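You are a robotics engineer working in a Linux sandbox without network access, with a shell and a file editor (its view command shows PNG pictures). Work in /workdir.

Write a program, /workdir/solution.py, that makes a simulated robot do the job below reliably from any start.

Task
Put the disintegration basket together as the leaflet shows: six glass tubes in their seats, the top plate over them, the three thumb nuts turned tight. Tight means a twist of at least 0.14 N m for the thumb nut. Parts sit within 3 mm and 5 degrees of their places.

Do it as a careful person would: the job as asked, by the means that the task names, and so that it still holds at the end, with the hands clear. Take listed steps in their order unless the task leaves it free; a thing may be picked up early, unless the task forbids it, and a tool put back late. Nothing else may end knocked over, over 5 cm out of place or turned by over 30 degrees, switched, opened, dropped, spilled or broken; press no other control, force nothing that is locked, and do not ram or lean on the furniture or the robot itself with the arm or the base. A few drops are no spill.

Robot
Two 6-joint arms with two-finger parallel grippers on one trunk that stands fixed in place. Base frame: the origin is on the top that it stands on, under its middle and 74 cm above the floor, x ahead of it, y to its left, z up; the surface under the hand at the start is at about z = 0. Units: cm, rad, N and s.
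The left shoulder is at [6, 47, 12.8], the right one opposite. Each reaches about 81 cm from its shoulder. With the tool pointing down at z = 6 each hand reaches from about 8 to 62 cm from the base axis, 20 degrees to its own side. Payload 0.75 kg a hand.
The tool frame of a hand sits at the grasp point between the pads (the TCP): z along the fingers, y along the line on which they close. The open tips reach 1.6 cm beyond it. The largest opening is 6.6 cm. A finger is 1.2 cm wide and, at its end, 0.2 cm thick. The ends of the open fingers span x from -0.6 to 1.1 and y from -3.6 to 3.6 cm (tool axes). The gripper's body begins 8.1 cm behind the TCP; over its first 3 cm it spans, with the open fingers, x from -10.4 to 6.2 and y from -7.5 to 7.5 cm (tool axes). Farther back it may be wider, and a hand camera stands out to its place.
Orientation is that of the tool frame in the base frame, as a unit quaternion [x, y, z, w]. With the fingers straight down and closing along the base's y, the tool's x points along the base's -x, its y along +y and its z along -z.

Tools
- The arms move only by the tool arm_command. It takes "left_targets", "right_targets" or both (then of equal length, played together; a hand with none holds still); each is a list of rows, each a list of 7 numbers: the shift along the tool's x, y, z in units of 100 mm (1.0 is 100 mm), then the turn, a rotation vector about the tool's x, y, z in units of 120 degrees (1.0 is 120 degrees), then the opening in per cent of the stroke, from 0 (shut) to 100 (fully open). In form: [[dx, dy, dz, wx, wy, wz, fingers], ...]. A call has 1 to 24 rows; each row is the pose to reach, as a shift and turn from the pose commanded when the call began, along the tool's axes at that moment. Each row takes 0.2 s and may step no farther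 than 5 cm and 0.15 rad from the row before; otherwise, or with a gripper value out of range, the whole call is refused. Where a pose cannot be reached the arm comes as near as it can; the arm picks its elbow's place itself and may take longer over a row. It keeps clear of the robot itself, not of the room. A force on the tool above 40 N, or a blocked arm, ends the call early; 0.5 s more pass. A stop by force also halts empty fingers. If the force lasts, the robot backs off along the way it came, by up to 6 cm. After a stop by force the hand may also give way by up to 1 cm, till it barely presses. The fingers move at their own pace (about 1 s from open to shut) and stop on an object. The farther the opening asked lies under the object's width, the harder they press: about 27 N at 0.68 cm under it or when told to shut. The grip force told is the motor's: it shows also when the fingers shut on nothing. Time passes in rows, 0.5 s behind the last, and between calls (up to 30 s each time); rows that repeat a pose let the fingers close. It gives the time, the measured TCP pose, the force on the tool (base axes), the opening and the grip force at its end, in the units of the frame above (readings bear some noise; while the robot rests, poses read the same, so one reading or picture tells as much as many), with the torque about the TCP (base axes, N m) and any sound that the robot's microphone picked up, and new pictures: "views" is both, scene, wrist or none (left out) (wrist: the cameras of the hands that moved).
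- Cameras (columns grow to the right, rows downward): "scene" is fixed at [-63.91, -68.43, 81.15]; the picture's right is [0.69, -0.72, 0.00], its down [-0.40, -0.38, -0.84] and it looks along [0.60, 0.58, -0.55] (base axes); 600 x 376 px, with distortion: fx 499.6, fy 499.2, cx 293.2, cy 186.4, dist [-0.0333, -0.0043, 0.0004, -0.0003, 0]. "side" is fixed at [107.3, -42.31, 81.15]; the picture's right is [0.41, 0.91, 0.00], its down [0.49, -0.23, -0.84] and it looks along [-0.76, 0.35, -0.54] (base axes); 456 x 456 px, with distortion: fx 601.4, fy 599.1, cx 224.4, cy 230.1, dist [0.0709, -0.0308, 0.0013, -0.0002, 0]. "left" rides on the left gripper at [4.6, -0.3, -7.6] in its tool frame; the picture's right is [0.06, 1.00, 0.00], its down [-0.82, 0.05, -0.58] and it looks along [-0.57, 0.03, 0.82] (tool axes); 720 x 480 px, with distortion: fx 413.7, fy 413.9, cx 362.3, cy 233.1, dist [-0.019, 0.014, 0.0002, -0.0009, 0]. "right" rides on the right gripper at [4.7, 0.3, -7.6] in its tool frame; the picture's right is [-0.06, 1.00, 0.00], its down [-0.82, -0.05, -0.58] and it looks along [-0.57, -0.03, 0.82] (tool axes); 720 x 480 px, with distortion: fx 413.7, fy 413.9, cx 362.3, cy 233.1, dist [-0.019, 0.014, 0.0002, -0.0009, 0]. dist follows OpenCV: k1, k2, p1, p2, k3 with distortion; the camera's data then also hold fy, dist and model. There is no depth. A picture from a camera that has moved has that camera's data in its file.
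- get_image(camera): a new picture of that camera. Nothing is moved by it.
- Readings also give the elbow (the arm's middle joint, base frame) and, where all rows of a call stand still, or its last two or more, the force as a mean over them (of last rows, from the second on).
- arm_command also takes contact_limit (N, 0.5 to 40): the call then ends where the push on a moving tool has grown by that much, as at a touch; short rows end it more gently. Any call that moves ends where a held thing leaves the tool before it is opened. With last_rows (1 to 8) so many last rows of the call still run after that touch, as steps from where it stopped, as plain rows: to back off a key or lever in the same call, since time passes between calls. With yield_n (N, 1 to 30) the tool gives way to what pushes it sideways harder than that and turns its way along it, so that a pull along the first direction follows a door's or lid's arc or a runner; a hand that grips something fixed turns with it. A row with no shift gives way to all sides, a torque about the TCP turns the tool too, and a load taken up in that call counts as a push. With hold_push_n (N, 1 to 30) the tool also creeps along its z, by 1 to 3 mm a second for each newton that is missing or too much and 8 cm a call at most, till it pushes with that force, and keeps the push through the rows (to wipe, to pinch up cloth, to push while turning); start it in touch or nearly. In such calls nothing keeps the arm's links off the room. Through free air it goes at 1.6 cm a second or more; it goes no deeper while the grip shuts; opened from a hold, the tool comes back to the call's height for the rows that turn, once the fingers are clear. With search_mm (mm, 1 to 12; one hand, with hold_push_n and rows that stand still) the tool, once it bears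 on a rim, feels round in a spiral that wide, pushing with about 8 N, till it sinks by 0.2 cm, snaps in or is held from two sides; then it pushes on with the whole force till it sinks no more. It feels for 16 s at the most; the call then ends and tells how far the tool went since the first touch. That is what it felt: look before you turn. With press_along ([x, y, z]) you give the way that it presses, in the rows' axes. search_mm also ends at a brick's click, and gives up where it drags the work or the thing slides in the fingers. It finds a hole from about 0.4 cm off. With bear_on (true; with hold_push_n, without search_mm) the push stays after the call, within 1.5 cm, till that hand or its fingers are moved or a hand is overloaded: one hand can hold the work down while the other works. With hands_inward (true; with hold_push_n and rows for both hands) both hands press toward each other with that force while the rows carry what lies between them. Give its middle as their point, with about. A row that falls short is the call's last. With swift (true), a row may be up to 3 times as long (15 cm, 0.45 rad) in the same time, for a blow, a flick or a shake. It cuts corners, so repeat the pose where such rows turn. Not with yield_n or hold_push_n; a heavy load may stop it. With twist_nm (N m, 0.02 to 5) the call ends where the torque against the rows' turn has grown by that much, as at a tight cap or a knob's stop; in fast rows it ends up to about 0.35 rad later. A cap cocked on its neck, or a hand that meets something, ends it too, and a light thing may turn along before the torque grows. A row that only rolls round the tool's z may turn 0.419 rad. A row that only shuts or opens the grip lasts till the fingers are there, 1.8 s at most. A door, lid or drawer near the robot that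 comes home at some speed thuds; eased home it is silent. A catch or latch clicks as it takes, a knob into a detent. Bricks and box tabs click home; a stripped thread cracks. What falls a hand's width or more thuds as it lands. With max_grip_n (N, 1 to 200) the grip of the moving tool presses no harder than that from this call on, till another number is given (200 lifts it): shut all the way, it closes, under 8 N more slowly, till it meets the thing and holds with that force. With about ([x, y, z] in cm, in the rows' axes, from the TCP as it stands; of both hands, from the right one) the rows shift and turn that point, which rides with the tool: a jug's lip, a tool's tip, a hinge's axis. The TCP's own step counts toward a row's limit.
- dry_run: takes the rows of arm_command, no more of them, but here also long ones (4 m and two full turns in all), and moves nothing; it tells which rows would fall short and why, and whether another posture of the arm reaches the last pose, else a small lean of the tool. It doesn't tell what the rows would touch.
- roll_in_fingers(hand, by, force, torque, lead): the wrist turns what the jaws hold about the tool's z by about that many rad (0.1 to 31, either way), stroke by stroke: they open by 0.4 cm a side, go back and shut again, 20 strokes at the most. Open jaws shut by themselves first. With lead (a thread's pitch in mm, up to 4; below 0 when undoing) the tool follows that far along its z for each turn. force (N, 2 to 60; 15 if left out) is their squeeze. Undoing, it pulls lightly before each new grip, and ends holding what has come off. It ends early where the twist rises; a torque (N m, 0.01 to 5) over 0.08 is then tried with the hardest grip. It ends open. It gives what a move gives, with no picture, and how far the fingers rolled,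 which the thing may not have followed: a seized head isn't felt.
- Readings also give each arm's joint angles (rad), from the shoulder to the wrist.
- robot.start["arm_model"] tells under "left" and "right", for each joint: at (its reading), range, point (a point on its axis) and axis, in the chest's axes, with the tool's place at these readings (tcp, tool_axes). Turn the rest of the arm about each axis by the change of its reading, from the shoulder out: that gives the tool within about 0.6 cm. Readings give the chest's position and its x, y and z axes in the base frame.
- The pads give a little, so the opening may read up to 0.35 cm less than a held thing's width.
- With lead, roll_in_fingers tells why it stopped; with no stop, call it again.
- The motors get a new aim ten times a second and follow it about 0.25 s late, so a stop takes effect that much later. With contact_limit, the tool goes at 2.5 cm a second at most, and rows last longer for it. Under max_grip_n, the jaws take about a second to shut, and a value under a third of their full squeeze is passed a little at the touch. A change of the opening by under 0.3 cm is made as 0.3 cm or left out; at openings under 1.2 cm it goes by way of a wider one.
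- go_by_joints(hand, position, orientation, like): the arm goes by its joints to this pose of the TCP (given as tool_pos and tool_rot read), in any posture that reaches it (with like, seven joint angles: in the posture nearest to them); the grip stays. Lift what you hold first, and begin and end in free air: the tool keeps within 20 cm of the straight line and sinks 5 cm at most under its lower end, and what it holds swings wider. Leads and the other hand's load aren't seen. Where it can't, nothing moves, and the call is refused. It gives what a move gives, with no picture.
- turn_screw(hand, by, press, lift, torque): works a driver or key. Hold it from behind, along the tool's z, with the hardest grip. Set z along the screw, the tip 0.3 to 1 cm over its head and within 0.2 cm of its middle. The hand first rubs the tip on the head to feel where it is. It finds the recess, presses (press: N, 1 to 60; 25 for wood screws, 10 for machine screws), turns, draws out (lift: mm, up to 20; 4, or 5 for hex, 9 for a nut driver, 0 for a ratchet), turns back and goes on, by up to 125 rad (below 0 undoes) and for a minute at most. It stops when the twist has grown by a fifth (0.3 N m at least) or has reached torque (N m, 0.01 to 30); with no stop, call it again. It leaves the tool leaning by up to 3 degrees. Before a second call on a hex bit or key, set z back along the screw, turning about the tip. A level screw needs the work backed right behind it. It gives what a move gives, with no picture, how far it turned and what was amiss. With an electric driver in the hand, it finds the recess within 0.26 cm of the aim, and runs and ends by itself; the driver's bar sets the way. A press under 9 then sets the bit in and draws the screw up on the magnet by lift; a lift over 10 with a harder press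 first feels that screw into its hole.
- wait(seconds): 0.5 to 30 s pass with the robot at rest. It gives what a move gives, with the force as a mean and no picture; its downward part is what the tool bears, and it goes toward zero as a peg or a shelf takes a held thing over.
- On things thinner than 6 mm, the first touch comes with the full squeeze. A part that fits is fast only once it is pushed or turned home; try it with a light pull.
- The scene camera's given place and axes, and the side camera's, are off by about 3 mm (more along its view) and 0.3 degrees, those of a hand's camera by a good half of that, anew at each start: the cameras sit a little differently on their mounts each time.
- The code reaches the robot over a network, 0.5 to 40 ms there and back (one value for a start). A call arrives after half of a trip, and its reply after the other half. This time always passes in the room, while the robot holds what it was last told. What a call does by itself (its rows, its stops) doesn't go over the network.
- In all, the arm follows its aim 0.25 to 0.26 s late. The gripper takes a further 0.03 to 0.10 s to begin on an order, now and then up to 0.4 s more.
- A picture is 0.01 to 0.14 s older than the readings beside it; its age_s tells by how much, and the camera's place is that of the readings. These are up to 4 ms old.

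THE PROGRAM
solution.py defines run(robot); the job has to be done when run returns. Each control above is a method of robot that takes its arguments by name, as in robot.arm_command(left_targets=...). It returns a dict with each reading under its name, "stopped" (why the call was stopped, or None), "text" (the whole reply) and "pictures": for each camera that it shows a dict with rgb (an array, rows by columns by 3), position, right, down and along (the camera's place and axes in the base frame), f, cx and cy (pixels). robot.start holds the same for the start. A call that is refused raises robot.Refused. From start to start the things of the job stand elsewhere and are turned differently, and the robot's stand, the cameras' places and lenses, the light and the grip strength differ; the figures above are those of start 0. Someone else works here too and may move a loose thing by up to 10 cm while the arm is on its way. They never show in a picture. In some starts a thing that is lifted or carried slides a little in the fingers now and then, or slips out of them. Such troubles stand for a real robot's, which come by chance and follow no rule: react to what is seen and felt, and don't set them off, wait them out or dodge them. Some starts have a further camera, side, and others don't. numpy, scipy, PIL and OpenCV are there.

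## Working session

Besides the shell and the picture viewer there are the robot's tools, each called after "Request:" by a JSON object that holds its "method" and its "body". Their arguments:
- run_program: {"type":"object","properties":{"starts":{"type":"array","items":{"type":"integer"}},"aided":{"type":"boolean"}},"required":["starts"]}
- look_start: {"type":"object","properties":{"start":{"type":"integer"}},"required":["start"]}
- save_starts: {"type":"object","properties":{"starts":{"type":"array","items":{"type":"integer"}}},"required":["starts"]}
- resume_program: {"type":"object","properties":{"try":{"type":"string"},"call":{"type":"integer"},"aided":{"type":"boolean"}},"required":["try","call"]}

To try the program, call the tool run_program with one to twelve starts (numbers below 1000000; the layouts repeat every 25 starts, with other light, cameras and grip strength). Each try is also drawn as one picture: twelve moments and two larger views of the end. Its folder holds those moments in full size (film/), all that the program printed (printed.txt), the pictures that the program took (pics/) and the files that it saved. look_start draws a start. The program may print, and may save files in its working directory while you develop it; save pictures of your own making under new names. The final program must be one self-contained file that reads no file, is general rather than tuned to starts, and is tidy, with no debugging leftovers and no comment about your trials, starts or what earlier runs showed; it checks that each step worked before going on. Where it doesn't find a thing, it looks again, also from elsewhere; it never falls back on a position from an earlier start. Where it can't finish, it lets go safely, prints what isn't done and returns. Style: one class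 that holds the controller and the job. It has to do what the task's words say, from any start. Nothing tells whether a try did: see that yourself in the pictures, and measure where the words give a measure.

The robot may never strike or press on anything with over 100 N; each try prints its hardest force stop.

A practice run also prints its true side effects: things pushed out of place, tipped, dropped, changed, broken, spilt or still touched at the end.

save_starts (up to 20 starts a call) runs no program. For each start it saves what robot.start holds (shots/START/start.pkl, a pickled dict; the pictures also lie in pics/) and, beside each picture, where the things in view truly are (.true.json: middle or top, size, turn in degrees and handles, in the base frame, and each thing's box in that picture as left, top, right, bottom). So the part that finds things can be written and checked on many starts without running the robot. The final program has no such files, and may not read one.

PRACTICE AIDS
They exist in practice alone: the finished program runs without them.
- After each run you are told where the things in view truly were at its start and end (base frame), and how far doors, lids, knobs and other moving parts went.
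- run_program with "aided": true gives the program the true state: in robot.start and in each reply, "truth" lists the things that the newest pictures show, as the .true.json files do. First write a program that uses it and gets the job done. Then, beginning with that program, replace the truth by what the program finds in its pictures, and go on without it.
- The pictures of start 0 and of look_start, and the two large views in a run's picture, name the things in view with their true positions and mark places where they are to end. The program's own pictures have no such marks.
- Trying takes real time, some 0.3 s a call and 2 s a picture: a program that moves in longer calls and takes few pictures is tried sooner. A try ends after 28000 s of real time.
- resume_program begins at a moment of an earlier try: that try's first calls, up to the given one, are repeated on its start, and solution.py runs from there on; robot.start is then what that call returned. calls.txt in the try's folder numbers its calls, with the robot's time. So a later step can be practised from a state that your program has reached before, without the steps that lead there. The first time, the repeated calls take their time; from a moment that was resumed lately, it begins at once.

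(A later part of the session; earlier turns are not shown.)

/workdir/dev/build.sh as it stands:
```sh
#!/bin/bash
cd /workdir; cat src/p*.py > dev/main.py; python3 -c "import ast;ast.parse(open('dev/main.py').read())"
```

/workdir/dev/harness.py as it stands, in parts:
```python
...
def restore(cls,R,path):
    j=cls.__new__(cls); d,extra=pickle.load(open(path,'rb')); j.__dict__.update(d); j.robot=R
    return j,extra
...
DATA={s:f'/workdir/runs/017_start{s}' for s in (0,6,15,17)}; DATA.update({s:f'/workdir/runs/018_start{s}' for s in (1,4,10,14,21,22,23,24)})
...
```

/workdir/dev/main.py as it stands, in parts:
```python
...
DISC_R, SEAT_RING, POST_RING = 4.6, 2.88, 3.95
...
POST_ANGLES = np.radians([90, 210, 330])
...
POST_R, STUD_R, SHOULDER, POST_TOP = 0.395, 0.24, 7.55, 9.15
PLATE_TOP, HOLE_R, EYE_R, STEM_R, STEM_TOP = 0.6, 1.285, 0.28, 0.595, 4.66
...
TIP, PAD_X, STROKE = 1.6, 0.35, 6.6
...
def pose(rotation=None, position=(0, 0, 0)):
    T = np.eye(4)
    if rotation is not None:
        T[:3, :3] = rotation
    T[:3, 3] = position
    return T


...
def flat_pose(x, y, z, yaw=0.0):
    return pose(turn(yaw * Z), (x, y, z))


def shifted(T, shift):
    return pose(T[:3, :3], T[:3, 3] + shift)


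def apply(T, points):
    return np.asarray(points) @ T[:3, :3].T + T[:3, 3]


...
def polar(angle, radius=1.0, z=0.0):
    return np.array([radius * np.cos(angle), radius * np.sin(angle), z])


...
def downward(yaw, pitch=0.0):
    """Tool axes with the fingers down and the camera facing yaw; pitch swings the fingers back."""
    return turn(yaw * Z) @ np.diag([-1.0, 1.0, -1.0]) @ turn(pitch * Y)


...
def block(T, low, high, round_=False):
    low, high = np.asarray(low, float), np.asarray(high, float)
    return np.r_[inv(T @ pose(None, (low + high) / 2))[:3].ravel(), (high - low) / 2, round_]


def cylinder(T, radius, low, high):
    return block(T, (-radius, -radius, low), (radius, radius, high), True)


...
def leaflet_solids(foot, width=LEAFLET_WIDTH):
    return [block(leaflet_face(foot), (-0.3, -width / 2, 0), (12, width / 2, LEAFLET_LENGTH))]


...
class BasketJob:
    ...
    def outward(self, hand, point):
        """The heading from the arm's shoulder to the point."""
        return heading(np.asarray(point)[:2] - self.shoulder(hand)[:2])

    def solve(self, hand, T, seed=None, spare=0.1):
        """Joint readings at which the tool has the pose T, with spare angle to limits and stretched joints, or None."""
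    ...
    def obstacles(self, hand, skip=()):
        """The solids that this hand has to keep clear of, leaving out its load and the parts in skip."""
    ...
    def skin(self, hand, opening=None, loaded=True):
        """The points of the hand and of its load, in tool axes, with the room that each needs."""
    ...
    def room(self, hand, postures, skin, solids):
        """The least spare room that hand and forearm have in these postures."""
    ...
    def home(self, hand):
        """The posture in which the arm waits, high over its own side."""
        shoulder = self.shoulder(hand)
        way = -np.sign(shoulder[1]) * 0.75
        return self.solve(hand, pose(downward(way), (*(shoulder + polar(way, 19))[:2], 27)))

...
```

```bash
cd /workdir
dev/build.sh; cat > /tmp/fork.py <<'E'
import sys; sys.path.insert(0,'/workdir/dev')
from main import *
from harness import *
np.set_printoptions(precision=2,suppress=True,linewidth=200)
j,_=restore(BasketJob,None,DATA[4]+'/ck_cal.pkl'); j.unexplored=[]; j.leaflet=leaflet_solids(flat_pose(29.5,0,0)); j.boards=[block(pose(),(8,10,0),(27,36,2)),block(pose(),(8,-36,0),(27,-10,.8))]
for a in j.arms.values(): a.offsets*=0
L,R=j.arms['left'],j.arms['right']
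for c in ((19,1),(15,2),(22,-1)):
  res=[]
  for tilt in (-88,-80,-72,60,68):
    for hd in range(-150,0,10):
      for dn in (-30,0,30):
        nd=np.radians(hd+dn); F=flat_pose(*c,0,nd-np.pi/2); P=shifted(F,SHOULDER*Z)
        j.parts=[Record(kind='frame',pose=F),pl:=Record(kind='plate',pose=P)]+[Record(kind='nut',pose=P@pose(None,polar(a,POST_RING,PLATE_TOP))) for a in POST_ANGLES[1:]]
        t=np.radians(tilt); Rr=downward(np.radians(hd)+(np.pi if t<0 else 0),-t) if t>0 else downward(np.radians(hd),-t)
        if t>0: Rr=downward(np.radians(hd)+np.pi,t)
        else: Rr=downward(np.radians(hd),t)
        T=pose(Rr,apply(P,(STEM_TOP-.9)*Z))@pose(None,(-PAD_X,0,-.7))
        q=j.solve('left',T)
        if q is None: continue
        R.q=j.home('right'); pl.pose=shifted(P,-(STEM_TOP-PLATE_TOP)*Z*0); so=j.obstacles('left',[pl])+[cylinder(P,DISC_R,0,PLATE_TOP)]
        rm=j.room('left',[q],j.skin('left',1.5),so)
        if rm<0: continue
        L.q=q; L.opening=1.5; so=j.obstacles('right'); n=apply(P,polar(POST_ANGLES[0],POST_RING,PLATE_TOP+.5+TIP)); ok=[]
        q0=j.solve('right',pose(downward(j.outward('right',n)),n))
        if q0 is None: continue
        for r in np.arange(-2.9,2.91,.2):
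            qq=q0.copy(); qq[5]=r; ok.append(j.room('right',[qq],j.skin('right',2.7),so)>-.05)
        s=''.join('#' if o else '.' for o in ok); res.append((max(map(len,s.split('.'))),tilt,hd,dn,round(rm,1),q[2:5],s,T[:3,0][2].round(1)))
  print(c,len(res))
  for r in sorted(res,key=lambda r:-r[0]-r[4])[:12]: print('  ',*r)
E
python3 /tmp/fork.py
```

```text
Traceback (most recent call last):
  File "/tmp/fork.py", line 22, in <module>
    rm=j.room('left',[q],j.skin('left',1.5),so)
  File "/workdir/dev/main.py", line 1101, in room
    return (distances(np.vstack(points), solids) - np.concatenate(needs)).min()
            ~~~~~~~~~^^^^^^^^^^^^^^^^^^^^^^^^^^^
  File "/workdir/dev/main.py", line 223, in distances
    M, half = solid[:12].reshape(3, 4), solid[12:15]
              ~~~~~^^^^^
IndexError: invalid index to scalar variable.
```

```bash
cd /workdir && ls -la src dev && wc -l src/*.py
```

```text
dev:
total 184
drwxr-xr-x  3 agent agent  4096 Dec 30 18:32 .
drwxr-xr-x 10 agent agent  4096 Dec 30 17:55 ..
drwxr-xr-x  2 agent agent  4096 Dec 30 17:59 __pycache__
-rwxr-xr-x  1 agent agent   116 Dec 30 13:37 build.sh
-rw-r--r--  1 agent agent  2583 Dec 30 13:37 exp1.py
-rw-r--r--  1 agent agent  1521 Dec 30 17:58 exp10.py
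-rw-r--r--  1 agent agent  3074 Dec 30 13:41 exp2.py
-rw-r--r--  1 agent agent  2767 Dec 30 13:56 exp3.py
-rw-r--r--  1 agent agent  2520 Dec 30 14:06 exp4.py
-rw-r--r--  1 agent agent  1376 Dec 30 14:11 exp5.py
-rw-r--r--  1 agent agent  1103 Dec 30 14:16 exp6.py
-rw-r--r--  1 agent agent  1288 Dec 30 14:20 exp7.py
-rw-r--r--  1 agent agent   541 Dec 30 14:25 exp8.py
-rw-r--r--  1 agent agent  3171 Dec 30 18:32 harness.py
-rw-r--r--  1 agent agent  1184 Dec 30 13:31 kin.py
-rw-r--r--  1 agent agent   787 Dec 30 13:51 lay.py
-rw-r--r--  1 agent agent 61474 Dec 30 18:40 main.py
-rw-r--r--  1 agent agent   808 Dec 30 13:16 mont.py
-rw-r--r--  1 agent agent 33581 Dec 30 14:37 oldmain.py
-rw-r--r--  1 agent agent   705 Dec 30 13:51 tab.py
-rw-r--r--  1 agent agent  6204 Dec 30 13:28 tk.py
-rwxr-xr-x  1 agent agent   130 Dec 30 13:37 use.sh

src:
total 80
drwxr-xr-x  2 agent agent  4096 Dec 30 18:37 .
drwxr-xr-x 10 agent agent  4096 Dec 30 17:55 ..
-rw-r--r--  1 agent agent  7258 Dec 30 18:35 p1_geometry.py
-rw-r--r--  1 agent agent  5031 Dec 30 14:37 p2_space.py
-rw-r--r--  1 agent agent 16181 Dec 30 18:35 p3_vision.py
-rw-r--r--  1 agent agent 13684 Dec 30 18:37 p4_finding.py
-rw-r--r--  1 agent agent 13309 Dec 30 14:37 p5_control.py
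-rw-r--r--  1 agent agent  6011 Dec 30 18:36 p6_seeing.py
  200 src/p1_geometry.py
  106 src/p2_space.py
  317 src/p3_vision.py
  263 src/p4_finding.py
  276 src/p5_control.py
  111 src/p6_seeing.py
 1273 total
```

```bash
cd /workdir && cat src/p0*.py src/p1_geometry.py src/p2_space.py
```

```text
"""Assemble a disintegration basket: six glass tubes, the top plate, three thumb nuts.

The arms' readings are off by several degrees, so the program first calibrates each arm on
pictures of the basket frame. Every part is then located with a hand camera by fitting its known
shape to the picture's edges, measured again in the fingers, and checked once it is in place.
Lengths are in cm, angles in rad; poses are 4 x 4 matrices in the base frame.
"""
import itertools
from types import SimpleNamespace as Record

import cv2
import numpy as np
from numpy.linalg import inv, norm
from scipy.optimize import least_squares
from scipy.spatial.transform import Rotation

HANDS = ('left', 'right')
X, Y, Z = np.eye(3)

# The parts. Frame and top plate share their pattern; z counts from a part's underside.
DISC_R, SEAT_RING, POST_RING = 4.6, 2.88, 3.95
SEAT_ANGLES = np.radians(np.arange(0, 360, 60))
POST_ANGLES = np.radians([90, 210, 330])
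FRAME_TOP, SEAT_EDGE, SEAT_FLOOR, SEAT_R = 1.0, 0.88, 0.4, 1.26
POST_R, STUD_R, SHOULDER, POST_TOP = 0.395, 0.24, 7.55, 9.15
PLATE_TOP, HOLE_R, EYE_R, STEM_R, STEM_TOP = 0.6, 1.285, 0.28, 0.595, 4.66
TUBE_R, BORE_R, TUBE_L, TUBE_TOP, TINT_R = 1.24, 1.05, 7.75, 8.15, 1.1
NUT_R, NUT_H, FACE_R, COLLAR_R, COLLAR_H, THREAD_R, MOUTH_R = 0.98, 1.2, 0.9, 0.6, 0.4, 0.25, 0.33
PLATE_HOLDER, TUBE_HOLDER, BOARD_TOP = (19.0, 12.8), (17.0, 12.0), 0.8
PEGS, PEG_R, PEG_TOP = np.array([(x, y, 0) for x in (-5.8, 0, 5.8) for y in (-2.15, 3.45)]), 0.9, 2.0

# The arms' servos, per joint: half the friction dead band, and the sag per N m of gravity load.
DEAD_BAND = np.array([3.0, 13.0, 4.5, 2.0, 2.5, 2.5]) * 1e-3
SAG = np.array([0.0, 2.7, 2.5, 15.0, 5.0, 0.0]) * 1e-3
JOINTS = [0, 1, 3, 4, 5, 6]
TIP, PAD_X, STROKE = 1.6, 0.35, 6.6


# ---------------------------------------------------------------------------------- geometry

def pose(rotation=None, position=(0, 0, 0)):
    T = np.eye(4)
    if rotation is not None:
        T[:3, :3] = rotation
    T[:3, 3] = position
    return T


def turn(vector):
    return cv2.Rodrigues(np.asarray(vector, float))[0]


def turn_vector(rotation):
    return Rotation.from_matrix(rotation).as_rotvec()


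def nudge(step):
    """The pose of a small motion given as rotation vector and shift."""
    return pose(turn(step[:3]), step[3:])


def flat_pose(x, y, z, yaw=0.0):
    return pose(turn(yaw * Z), (x, y, z))


def shifted(T, shift):
    return pose(T[:3, :3], T[:3, 3] + shift)


def apply(T, points):
    return np.asarray(points) @ T[:3, :3].T + T[:3, 3]


def difference(A, B):
    """Rotation vector and shift, in base axes, that take pose B to pose A."""
    return np.r_[turn_vector(A[:3, :3] @ B[:3, :3].T), A[:3, 3] - B[:3, 3]]


def blend(A, B, share):
    step = share * difference(B, A)
    return pose(turn(step[:3]) @ A[:3, :3], A[:3, 3] + step[3:])


def unit(v):
    return v / (norm(v, axis=-1, keepdims=True) + 1e-12)


def polar(angle, radius=1.0, z=0.0):
    return np.array([radius * np.cos(angle), radius * np.sin(angle), z])


def heading(v):
    return np.arctan2(v[1], v[0])


def wrap(angle, period=2 * np.pi):
    return (angle + period / 2) % period - period / 2


def nearest_rotation(matrix):
    u, _, v = np.linalg.svd(matrix)
    return u @ v


def align(a, b):
    """The least rotation that takes direction a to direction b."""
    axis = np.cross(a, b)
    if norm(axis) < 1e-9:
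        return np.eye(3) if a @ b > 0 else turn(np.pi * unit(np.cross(a, (0.6, 0.8, 0.0))))
    return turn(unit(axis) * np.arctan2(norm(axis), a @ b))


def axis_pose(position, axis):
    return pose(align(Z, unit(np.asarray(axis, float))), position)


def downward(yaw, pitch=0.0):
    """Tool axes with the fingers down and the camera facing yaw; pitch swings the fingers back."""
    return turn(yaw * Z) @ np.diag([-1.0, 1.0, -1.0]) @ turn(pitch * Y)


# -------------------------------------------------------------------------------- kinematics

def make_chain(model, chest):
    axes = unit(np.array(model['axis'], float)[JOINTS])
    tool = pose(nearest_rotation(np.array(model['tool_axes']).T), np.add(model['tcp'], chest))
    points = np.array(model['point'])[JOINTS] + chest
    return Record(axes=axes, points=points, tool=tool, at=np.array(model['at'])[JOINTS],
                  limits=np.array(model['range'])[JOINTS], wrist=apply(inv(tool), points[4]),
                  upper=norm(points[2] - points[1]), fore=norm(points[4] - points[2]))


def forward(chain, q):
    """The tool's pose, and the direction and a point of each joint's axis."""
    R, t = np.eye(3), np.zeros(3)
    axes, points = np.empty((6, 3)), np.empty((6, 3))
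    for j, angle in enumerate(q - chain.at):
        axes[j], points[j] = R @ chain.axes[j], R @ chain.points[j] + t
        R = R @ turn(chain.axes[j] * angle)
        t = points[j] - R @ chain.points[j]
    return pose(R, t) @ chain.tool, axes, points


def jacobian(T, axes, points):
    return np.vstack([axes.T, np.cross(axes, T[:3, 3] - points).T])


def inverse(chain, goal, seed):
    """Joint angles near seed that give the pose, or None."""
    q = np.array(seed, float)
    for _ in range(30):
        T, axes, points = forward(chain, q)
        J = jacobian(T, axes, points)
        step = np.linalg.solve(J.T @ J + 1e-6 * np.eye(6), J.T @ difference(goal, T))
        size = np.abs(step).max()
        q += step * min(1.0, 0.5 / max(size, 1e-9))
        if size < 1e-5:
            return q if norm(difference(goal, T)) < 0.01 else None
    return None


def angle_about(axis, a, b):
    """The turn about axis that takes direction a nearest to direction b."""
    return np.arctan2(np.cross(a, b) @ axis, a @ b - (a @ axis) * (b @ axis))


def reach_angles(chain, wrist):
    """Heading and rise of the upper arm, and the elbow's bend, that put the wrist there; None if too far."""
    way = wrist - chain.points[1]
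    a, b, d = chain.upper, chain.fore, norm(way)
    if not 8 < d < a + b:
        return None
    rise = np.arcsin(way[2] / d) + np.arccos((a * a + d * d - b * b) / (2 * a * d))
    return np.array([heading(way), -rise, np.arccos((d * d - a * a - b * b) / (2 * a * b))])


def posture(chain, goal):
    """Joint angles, good to a few mrad, that give the pose with the elbow up and the wrist bent down."""
    angles = reach_angles(chain, apply(goal, chain.wrist))
    if angles is None:
        return None
    change = (angles - reach_angles(chain, chain.points[4])) * (chain.axes[0, 2], 1, 1)
    q = np.r_[wrap(chain.at[:3] + change), 0, 0, 0]
    T, axes, _ = forward(chain, q)
    q[3] = angle_about(axes[3], np.cross(axes[4], T[:3, 2]), goal[:3, 2])
    q[4] = np.arccos(np.clip(T[:3, 2] @ goal[:3, 2], -1, 1))
    bent = turn(q[3] * axes[3]) @ turn(q[4] * axes[4])
    q[5] = angle_about(bent @ axes[5], bent @ T[:3, 0], goal[:3, 0])
    return q


def gravity_load(chain, q):
    """A rough figure for the torque that the arm's own weight puts on each joint."""
    T, axes, p = forward(chain, q)
    masses = ((0.3 * p[1] + 0.7 * p[2], 0.8, 1), ((p[2] + p[4]) / 2, 0.7, 2), ((p[4] + T[:3, 3]) / 2, 0.9, 4))
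    load = np.zeros(6)
    for centre, mass, last in masses:
        load[:last + 1] += mass * (np.cross(centre - p, -0.0981 * Z) * axes).sum(1)[:last + 1]
    return load


# ------------------------------------------------------------------------------------- space
# A solid is a row: the inverse of its pose (12 numbers), its half sizes, and 1 if it is round about z.

def block(T, low, high, round_=False):
    low, high = np.asarray(low, float), np.asarray(high, float)
    return np.r_[inv(T @ pose(None, (low + high) / 2))[:3].ravel(), (high - low) / 2, round_]


def cylinder(T, radius, low, high):
    return block(T, (-radius, -radius, low), (radius, radius, high), True)


def rod(a, b, radius):
    return cylinder(axis_pose(a, np.subtract(b, a)), radius, -radius / 2, norm(np.subtract(b, a)) + radius / 2)


def distances(points, solids):
    """The signed distance from each point to the nearest solid."""
    nearest = np.full(len(points), 99.0)
    low, high = points.min(0), points.max(0)
    for solid in solids:
        M, half = solid[:12].reshape(3, 4), solid[12:15]
        centre = -M[:, 3] @ M[:, :3]
        if (np.maximum(low - centre, centre - high) - np.abs(M[:, :3].T) @ half).max() > 6:
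            continue
        p = np.abs(points @ M[:, :3].T + M[:, 3])
        gaps = np.c_[np.hypot(p[:, 0], p[:, 1]) - half[0], p[:, 2] - half[2]] if solid[15] else p - half
        outside = np.maximum(gaps, 0)
        nearest = np.minimum(nearest, np.sqrt((outside * outside).sum(1)) + np.minimum(gaps.max(1), 0))
    return nearest


def box_surface(low, high, spacing):
    grid = np.array(list(itertools.product(*(np.linspace(a, b, int((b - a) / spacing) + 2) for a, b in zip(low, high)))))
    return grid[(np.isclose(grid, low) | np.isclose(grid, high)).any(1)]


def cylinder_surface(radius, low, high, spacing=1.2):
    return np.array([polar(a, radius, z) for z in np.linspace(low, high, int((high - low) / spacing) + 2)
                     for a in np.linspace(0, 2 * np.pi, max(6, int(6.3 * radius / spacing)), endpoint=False)])


# The hand in tool axes. A finger is a row of sections (z, least and most x, inner and outer y).
FINGER_SECTIONS = np.array([(TIP, -0.15, 0.85, 0.0, 0.25), (-2.0, -1.5, 1.65, 0.3, 1.7), (-4.0, -2.8, 2.6, 0.45, 2.7),
                            (-5.5, -2.9, 2.8, 0.6, 2.8), (-7.5, -2.1, 2.1, 0.6, 2.8)])
HAND_BLOCKS = (((-3.2, -7.5, -11), (2.6, 7.5, -7.4)), ((2.6, -1.2, -10), (6.2, 1.2, -7.2)),
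               ((-12, -2.6, -14), (-3.2, 2.6, -8.6)), ((-4, -4, -23), (4, 4, -11)))


def finger_points(heights):
    """Points round one finger, its pad at y = 0, at these heights along the tool."""
    sections = np.array([np.interp(-heights, -FINGER_SECTIONS[:, 0], column) for column in FINGER_SECTIONS.T]).T
    return np.array([(x, y, z) for z, x0, x1, y0, y1 in sections for x in (x0, (x0 + x1) / 2, x1) for y in (y0, y1)])


FINGER_HULL = finger_points(FINGER_SECTIONS[:, 0])
FINGER_SKIN = finger_points(np.array([TIP, 1.1, 0.6, 0.0, -0.7, -1.4, -2.1, -3.0, -4.0, -5.5, -7.0]))
BODY_SKIN = np.vstack([box_surface(low, high, 2.4) for low, high in HAND_BLOCKS])


def hand_points(opening):
    """Points on the hand in tool axes; the fourth column is the room that each of them needs."""
    fingers = np.vstack([(FINGER_SKIN + (0, opening / 2, 0)) * (1, side, 1) for side in (-1, 1)])
    return np.vstack([np.c_[fingers, 0.12 + 0.08 * (TIP - fingers[:, 2])], np.c_[BODY_SKIN, np.full(len(BODY_SKIN), 1.0)]])


def arm_solids(chain, q, opening):
    T, _, points = forward(chain, q)
    fingers = [block(T, (x0, -y1 - opening / 2, z), (x1, y1 + opening / 2, above[0]))
               for above, (z, x0, x1, _, y1) in zip(FINGER_SECTIONS, FINGER_SECTIONS[1:])]
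    return (fingers + [block(T, low, high) for low, high in HAND_BLOCKS]
            + [rod(points[1], points[2], 6.0), rod(points[2], points[4], 4.0)])


TABLE = block(pose(), (-200, -200, -20), (200, 200, 0))
MAST = [cylinder(pose(), 5.5, 0, 12.5), rod((0, 0, 11), (-16, 0, 55), 3.0)]
LEAFLET_WIDTH, LEAFLET_LENGTH, LEAFLET_LEAN = 42.0, 30.5, np.radians(30)


def leaflet_face(foot):
    """The pose of the leaflet's face (z up along it) from that of the middle of its lower edge."""
    return foot @ pose(turn(LEAFLET_LEAN * Y))


def leaflet_solids(foot, width=LEAFLET_WIDTH):
    return [block(leaflet_face(foot), (-0.3, -width / 2, 0), (12, width / 2, LEAFLET_LENGTH))]


def part_solids(part):
    T = part.pose
    if part.kind == 'tube':
        return [cylinder(T, TUBE_R, 0, TUBE_L)]
    if part.kind == 'nut':
        return [cylinder(T, NUT_R, 0, NUT_H)]
    if part.kind == 'plate':
        return [cylinder(T, DISC_R, 0, PLATE_TOP), cylinder(T, STEM_R, 0, STEM_TOP)]
    posts = [T @ pose(None, polar(a, POST_RING)) for a in POST_ANGLES]
    return ([cylinder(T, DISC_R, 0, FRAME_TOP)] + [cylinder(P, POST_R, 0, SHOULDER) for P in posts]
            + [cylinder(P, STUD_R, 0, POST_TOP) for P in posts])


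PART_SKIN = {'tube': cylinder_surface(TUBE_R, 0, TUBE_L), 'nut': cylinder_surface(NUT_R, 0, NUT_H),
             'plate': np.vstack([cylinder_surface(r, 0, 0.1) for r in (DISC_R, 3.0, 1.5)]),
             'frame': cylinder_surface(DISC_R, 0.3, FRAME_TOP)}
cat: 'src/p0*.py': No such file or directory
```

```bash
cd /workdir && cat src/p3_vision.py
```

```text
# ---------------------------------------------------------------------------------- pictures

def make_view(picture):
    rgb = np.asarray(picture['rgb'], np.uint8)
    axes = np.array([picture['right'], picture['down'], picture['along']], float).T
    return Record(rgb=rgb, pose=pose(nearest_rotation(axes), picture['position']),
                  focal=np.array([picture['f'], picture.get('fy', picture['f'])]),
                  centre=np.array([picture['cx'], picture['cy']]),
                  dist=np.array(picture.get('dist', np.zeros(5)), float))


def layers(view):
    """Brightness, greenness and blueness of the picture, each lightly smoothed."""
    r, g, b = cv2.split(cv2.GaussianBlur(view.rgb.astype(np.float32), (0, 0), 0.7))
    colour = [cv2.GaussianBlur(c, (0, 0), 0.8) for c in (g - (r + b) / 2, b - r)]
    return cv2.merge([0.3 * r + 0.59 * g + 0.11 * b] + colour)


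def to_pixels(view, points):
    """Pixel positions of points given in the camera's axes."""
    depth = np.maximum(points[..., 2], 0.5)
    x, y = points[..., 0] / depth, points[..., 1] / depth
    r = np.minimum(x * x + y * y, 2.0)
    k1, k2, p1, p2, k3 = view.dist
    return np.stack([x * k + 2 * p1 * x * y + p2 * (r + 2 * x * x),
                     y * k + 2 * p2 * x * y + p1 * (r + 2 * y * y)], -1) * view.focal + view.centre


def project(view, points):
    return to_pixels(view, apply(inv(view.pose), points))


def rays(view, pixels):
    K = np.array([[view.focal[0], 0, view.centre[0]], [0, view.focal[1], view.centre[1]], [0, 0, 1]])
    xy = cv2.undistortPoints(np.reshape(pixels, (-1, 1, 2)).astype(float), K, view.dist)[:, 0]
    return np.c_[xy, np.ones(len(xy))] @ view.pose[:3, :3].T


def on_level(view, pixels, z):
    """Where the rays through these pixels meet the level z."""
    d = rays(view, pixels)
    eye = view.pose[:3, 3]
    return eye + d * ((z - eye[2]) / np.minimum(d[:, 2], -1e-3))[:, None]


def sample(image, pixels, outside=None):
    """Interpolated picture values at pixel positions of any shape."""
    flat = np.reshape(pixels, (-1, 2)).astype(np.float32)
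    count = len(flat)
    grid = np.resize(flat, (count // 1024 + 1, 1024, 2))
    border = cv2.BORDER_REPLICATE if outside is None else cv2.BORDER_CONSTANT
    values = cv2.remap(image, grid, None, cv2.INTER_LINEAR, borderMode=border, borderValue=outside or 0)
    return values.reshape(-1, *image.shape[2:])[:count].reshape(*np.shape(pixels)[:-1], *image.shape[2:])


def finger_mask(view):
    """True where the picture shows the room, False on the hand's own fingers and at the border."""
    mask = np.full(view.rgb.shape[:2], 255, np.uint8)
    for side in (-1, 1):
        corners = FINGER_HULL * (1, side, 1) + (0, side * view.opening / 2, 0)
        seen = apply(inv(view.mount), np.vstack([a + s * (b - a) for a, b in itertools.combinations(corners, 2)
                                                 for s in (0, 0.25, 0.5, 0.75, 1)]))
        seen = seen[seen[:, 2] > 1.5]
        cv2.fillConvexPoly(mask, cv2.convexHull(np.rint(to_pixels(view, seen)).astype(np.int32)), 0)
    return cv2.erode(mask, np.ones((9, 9), np.uint8), borderValue=0).astype(np.float32) / 255


def prepared(view):
    """The view with its layers and finger mask worked out."""
    if not hasattr(view, 'layers'):
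        view.layers, view.free = layers(view), finger_mask(view)
    return view


# ------------------------------------------------------------------------------- edge models
# An edge model is an array with a row per point: position, outward normal, tangent, polarity
# (1: brighter outside, 2: greener outside, 3: either; negative: inside; 0: any change) and the number of its group.

def rim_edges(centre, radius, count, polarity=0, group=0):
    a = (np.arange(count) + 0.5) * 2 * np.pi / count
    out = np.c_[np.cos(a), np.sin(a), np.zeros(count)]
    return np.c_[centre + radius * out, out, np.cross(Z, out), np.tile((polarity, group), (count, 1))]


def side_edges(centre, radius, low, high, count, eye, polarity=0, group=0):
    """The two outlines of an upright cylinder as seen from eye."""
    to_eye = eye[:2] - np.asarray(centre)[:2]
    if norm(to_eye) < 1.5 * radius:
        return np.zeros((0, 11))
    rows = []
    for side in (-1, 1):
        out = polar(heading(to_eye) + side * np.arccos(radius / norm(to_eye)))
        rows += [np.r_[centre[:2] + radius * out[:2], z, out, Z, polarity, group] for z in np.linspace(low, high, count)]
    return np.array(rows)


def behind(points, eye, centre, radius, low, high):
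    """Which points an upright cylinder hides from eye."""
    d = eye - points[:, :3]
    offset = points[:, :2] - np.asarray(centre)[:2]
    rise = np.where(np.abs(d[:, 2]) < 1e-6, 1e-6, d[:, 2])
    ends = np.sort(np.clip([(low - points[:, 2]) / rise, (high - points[:, 2]) / rise], 0, 1), axis=0)
    t = np.clip(-(offset * d[:, :2]).sum(1) / ((d[:, :2] ** 2).sum(1) + 1e-9), ends[0], ends[1])
    return (norm(offset + t[:, None] * d[:, :2], axis=1) < radius) & (ends[1] > ends[0])


def near_side(E, eye):
    """For each point of a rim, the cosine between its outward normal and the way to the eye, seen along z."""
    return (E[:, 3:5] * unit(eye[:2] - E[:, :2])).sum(1)


def mouth_edges(centre, count, group=0):
    """The pale green ring that the end of a tube shows."""
    return np.vstack([rim_edges(centre, TUBE_R, count, -3, group), rim_edges(centre, BORE_R, count, 3, group)])


def frame_edges(eye, filled=()):
    """Groups: 0 base rim, 1 empty seats, 2 posts, 3 studs, 10 + k the mouth of the tube in seat k."""
    seats = [polar(a, SEAT_RING) for a in SEAT_ANGLES]
    posts = [polar(a, POST_RING) for a in POST_ANGLES]
    E = np.vstack([rim_edges(FRAME_TOP * Z, DISC_R, 90, -1, 0)]
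                  + [rim_edges(seat + SEAT_EDGE * Z, SEAT_R, 30, 1, 1) for k, seat in enumerate(seats) if k not in filled])
    for post in posts:
        E = E[~behind(E, eye, post, POST_R + 0.15, FRAME_TOP, POST_TOP + 0.1)]
    E = np.vstack([E] + [side_edges(p, POST_R, 2.2, SHOULDER - 0.4, 10, eye, 0, 2) for p in posts]
                  + [side_edges(p, STUD_R, SHOULDER + 0.6, POST_TOP - 0.3, 3, eye, 0, 3) for p in posts])
    for k in filled:
        E = E[~behind(E, eye, seats[k], TUBE_R + 0.12, FRAME_TOP, TUBE_TOP + 0.1)]
    return np.vstack([E] + [mouth_edges(seats[k] + TUBE_TOP * Z, 24, 10 + k) for k in filled])


def plate_edges(eye):
    """Groups: 0 rim, 1 tube holes, 2 eyes for the studs, 3 stem."""
    E = np.vstack([rim_edges(PLATE_TOP * Z, DISC_R + 0.015, 90, -1, 0)]
                  + [rim_edges(polar(a, SEAT_RING, PLATE_TOP), HOLE_R, 30, 1, 1) for a in SEAT_ANGLES]
                  + [rim_edges(polar(a, POST_RING, PLATE_TOP), EYE_R, 12, 1, 2) for a in POST_ANGLES])
    E = E[~behind(E, eye, 0 * Z, STEM_R + 0.15, PLATE_TOP, STEM_TOP + 0.1)]
    return np.vstack([E, side_edges(0 * Z, STEM_R, 1.8, STEM_TOP - 0.4, 8, eye, 0, 3)])


def end_arc(z, radius, way, eye, count, polarity=0, group=0):
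    """The part of a cylinder's end that belongs to its outline; way is 1 for the upper end and -1 for the lower."""
    E = rim_edges(z * Z, radius, count, polarity, group)
    E = E[near_side(E, eye) * np.sign((eye[2] - z) * way) < -0.35]
    E[:, 3:6] = way * Z
    return E


def tube_edges(eye):
    """Groups: 0 the end nearer to the eye, 1 the other end, 2 the sides."""
    if eye[2] < TUBE_L / 2:
        return tube_edges(eye * (1, 1, -1) + TUBE_L * Z) * np.r_[np.tile((1, 1, -1), 3), 1, 1] + np.eye(11)[2] * TUBE_L
    steep = unit(eye - TUBE_L * Z)[2]
    if steep > 0.65:
        return np.vstack([mouth_edges(TUBE_L * Z, 36), end_arc(0, TUBE_R, -1, eye, 30, 0, 1),
                          side_edges(0 * Z, TUBE_R - 0.03, 0.4, TUBE_L - 1.5, 8, eye, 0, 2)])
    return np.vstack([end_arc(TUBE_L, TUBE_R, 1, eye, 40, -2, 0), end_arc(0, TUBE_R, -1, eye, 40, -2, 1),
                      side_edges(0 * Z, TINT_R, 0.6, TUBE_L - 0.6, 16, eye, -2, 2)])


def nut_edges(eye):
    """Groups: 0 the rim of a face, 1 the hole, 2 the collar, 3 the knurled sides."""
    steep = unit(eye - NUT_H / 2 * Z)[2]
    hole = rim_edges(NUT_H * Z, THREAD_R, 16, 1, 1) if steep > 0 else rim_edges(0 * Z, MOUTH_R, 16, 1, 1)
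    collar = rim_edges(0 * Z, COLLAR_R, 30, 0, 2)
    if steep > 0.62:
        return np.vstack([rim_edges(NUT_H * Z, FACE_R, 36, 0, 0), hole])
    if steep < -0.62:
        face = rim_edges(COLLAR_H * Z, FACE_R, 36, 0, 0)
        return np.vstack([face[~behind(face, eye, 0 * Z, COLLAR_R, 0, COLLAR_H - 0.01)], hole, collar[near_side(collar, eye) > 0.6]])
    faces = np.vstack([rim_edges(z * Z, NUT_R, 36, 0, 0) for z in (COLLAR_H, NUT_H)])
    collar = np.vstack([collar[near_side(collar, eye) > 0.3], side_edges(0 * Z, COLLAR_R, 0.06, 0.3, 3, eye, 0, 2)])
    faces = faces[(near_side(faces, eye) > 0.3) & ~behind(faces, eye, 0 * Z, COLLAR_R, 0, COLLAR_H - 0.01)]
    rows = [faces, collar[~behind(collar, eye, 0 * Z, NUT_R + 0.05, COLLAR_H, NUT_H)],
            side_edges(0 * Z, NUT_R, COLLAR_H + 0.1, NUT_H - 0.1, 6, eye, 0, 3)]
    return np.vstack(rows + [hole] * bool(abs(steep) > 0.3))


def knurl_edges(eye):
    """Points on the side of a nut, where the picture changes round it but not along it."""
    E = np.vstack([rim_edges(z * Z, NUT_R, 60) for z in (COLLAR_H + 0.12, NUT_H - 0.4, NUT_H - 0.12)])
    E = E[near_side(E, eye) > 0.5]
    return np.c_[E[:, :3], E[:, 6:9], np.tile(Z, (len(E), 1)), E[:, 9:]]


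# ------------------------------------------------------------------------------ edge fitting

def edges_in_picture(view, M, E):
    """Pixels and outward picture normals of the model's points; M takes the model to the camera."""
    P = apply(M, E[:, :3])
    pixels = to_pixels(view, P)
    outward = to_pixels(view, P + 0.01 * E[:, 3:6] @ M[:3, :3].T) - pixels
    along = to_pixels(view, P + 0.01 * E[:, 6:9] @ M[:3, :3].T) - pixels
    normals = unit(np.c_[along[:, 1], -along[:, 0]])
    return pixels, normals * np.where((normals * outward).sum(1) < 0, -1, 1)[:, None]


def edge_strength(view, pixels, normals, polarity, offsets):
    """How steeply the picture changes across each edge point, at these offsets along its normal."""
    step = offsets[1] - offsets[0]
    s = np.r_[offsets[0] - step, offsets, offsets[-1] + step]
    line = pixels[:, None] + s[None, :, None] * normals[:, None]
    along = np.c_[-normals[:, 1], normals[:, 0]][:, None]
    profile = sum(sample(view.layers, line + k * along) for k in (-1, 0, 1)) / 3
    slope = (profile[:, 2:] - profile[:, :-2]) / (2 * step)
    polarity = polarity[:, None]
    brighter, greener = slope[..., 0] * np.sign(polarity), 3 * slope[..., 1] * np.sign(polarity)
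    return np.choose(np.abs(polarity).astype(int), [norm(slope * (1, 2.5, 0.8), axis=2), brighter, greener,
                                                    np.maximum(brighter, 0) + np.maximum(greener, 0)])


def search_edges(view, pixels, normals, polarity, reach):
    """The offset to the picture's edge for each point, and whether one was found."""
    s = np.arange(-reach - 0.5, reach + 0.51, 0.5)
    d = edge_strength(view, pixels, normals, polarity, s)
    middle = d[:, 1:-1]
    peak = (middle >= d[:, :-2]) & (middle > d[:, 2:]) & (middle > 1.5)
    merit = np.where(peak, np.sqrt(np.clip(middle, 0, 20)) * np.exp(-0.5 * (s[1:-1] / (0.8 * reach)) ** 2), 0)
    k, i = merit.argmax(1) + 1, np.arange(len(d))
    a, b, c = d[i, k - 1], d[i, k], d[i, k + 1]
    return s[k] + 0.5 * np.clip(0.5 * (a - c) / np.minimum(a - 2 * b + c, -1e-6), -1, 1), merit.max(1) > 0


def visible_edges(view, T, model):
    M = inv(view.pose) @ T
    E = model(inv(M)[:3, 3])
    if len(E) == 0:
        return M, E, np.zeros((0, 2)), np.zeros((0, 2))
    pixels, normals = edges_in_picture(view, M, E)
    seen = sample(view.free, pixels, 0) > 0.5
    return M, E[seen], pixels[seen], normals[seen]


FREE = np.array([0.2, 0.2, 0.2, 5, 5, 5])
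LEVEL = np.array([0.003, 0.003, 0.2, 5, 5, 0.05])


def fit_model(views, T, model, reaches=(6, 4, 3, 2, 2), slack=FREE):
    """Fit an edge model to the views, starting at pose T.

    slack is how far the pose may plausibly lie from T: turns about and shifts along its own axes.
    """
    start, prior = T, np.diag(1.0 / np.asarray(slack, float) ** 2)
    result = Record(pose=T, score=0.0, count=0, groups={}, information=prior)
    for reach in reaches:
        rows = []
        for view in views:
            M, E, pixels, normals = visible_edges(prepared(view), T, model)
            if len(E):
                offset, found = search_edges(view, pixels, normals, E[:, 9], reach)
                slopes = [((to_pixels(view, apply(M @ nudge(d), E[:, :3])) - pixels) * normals).sum(1) / 1e-4
                          for d in np.eye(6) * 1e-4]
                rows.append(np.c_[np.array(slopes).T, offset, found, E[:, 9:]])
        if not rows:
            return result
        rows = np.vstack(rows)
        J, offset, found, by_colour, group = rows[:, :6], rows[:, 6], rows[:, 7] > 0, np.abs(rows[:, 8]) > 1, rows[:, 9]
        moved = difference(inv(start) @ T, np.eye(4))
        step = np.zeros(6)
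        for _ in range(6):
            weight = found / (1 + ((offset - J @ step) / (0.35 * reach)) ** 2) ** 2
            information = J.T @ (J * weight[:, None])
            step = np.linalg.solve(information + prior, J.T @ (weight * offset) - prior @ moved)
        T = T @ nudge(step)
        good = found & (np.abs(offset - J @ step) < 1.0 + 0.5 * by_colour)
        result = Record(pose=T, score=good.mean(), count=len(good), information=information,
                        groups={int(g): good[group == g].mean() for g in np.unique(group)})
    return result


def slide_model(views, T, model, shifts):
    """The merit of the model at each of these shifts (base axes) from pose T."""
    total, count = np.zeros(len(shifts)), 0
    for view in views:
        M, E, _, normals = visible_edges(prepared(view), T, model)
        if len(E) == 0:
            continue
        if not hasattr(view, 'slopes'):
            smooth = cv2.GaussianBlur(view.layers, (0, 0), 1.2)[..., 0]
            slope = cv2.merge([cv2.Sobel(smooth, cv2.CV_32F, *d) / 8 for d in ((1, 0), (0, 1))])
            view.slopes = slope * (view.free / (norm(slope, axis=2) + 1.5))[..., None]
        points = apply(M, E[:, :3])[None] + (shifts @ view.pose[:3, :3])[:, None]
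        across = (sample(view.slopes, to_pixels(view, points), 0) * normals).sum(2)
        total += np.where(E[:, 9] == 0, 1.3 * np.abs(across) - 0.3, across * np.sign(E[:, 9])).sum(1)
        count += len(E)
    return total / max(count, 20)


def square_grid(half, step):
    a = np.arange(-half, half + 1e-6, step)
    return np.array([(x, y, 0.0) for x in a for y in a])


def around(point, half):
    return point[0] - half, point[1] - half, point[0] + half, point[1] + half


def straight_edges(a, b, count, outward, polarity=0, group=0):
    a, b = np.asarray(a, float), np.asarray(b, float)
    points = a + ((np.arange(count) + 0.5) / count)[:, None] * (b - a)
    return np.c_[points, np.tile(np.r_[outward, unit(b - a), polarity, group], (count, 1))]


def see_fingertips(views):
    """Where the point between the fingertips lies in the camera's axes, from pictures with the fingers wide open."""
    outline = np.vstack([straight_edges((0.9, 0.38, 1.2), (1.5, 1.5, -1.6), 14, (1, 0, 0.5), 1),
                         straight_edges((0.73, 0, TIP), (-0.05, 0, TIP + 0.01), 8, -Y, 1),
                         straight_edges((-0.3, 0.04, 1.18), (-1.29, 0.31, -1.57), 14, -Y, 1)])
    outline[:, 1] += STROKE / 2
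    outline = np.vstack([outline, outline * np.r_[np.tile((1, -1, 1), 3), 1, 1]])
    bare = [Record(**{**vars(prepared(v)), 'pose': v.mount, 'free': np.ones_like(v.free)}) for v in views]
    shifts = np.array(list(itertools.product(np.arange(-0.54, 0.55, 0.06), repeat=3)))
    start = pose(None, shifts[slide_model(bare[:4], pose(), lambda eye: outline, shifts).argmax()])
    fit = fit_model(bare, start, lambda eye: outline, (6, 4, 2, 2), [0.0003] * 3 + [0.3] * 3)
    return apply(inv(bare[0].pose) @ fit.pose, (PAD_X, 0, TIP)) if fit.score > 0.6 else None
```

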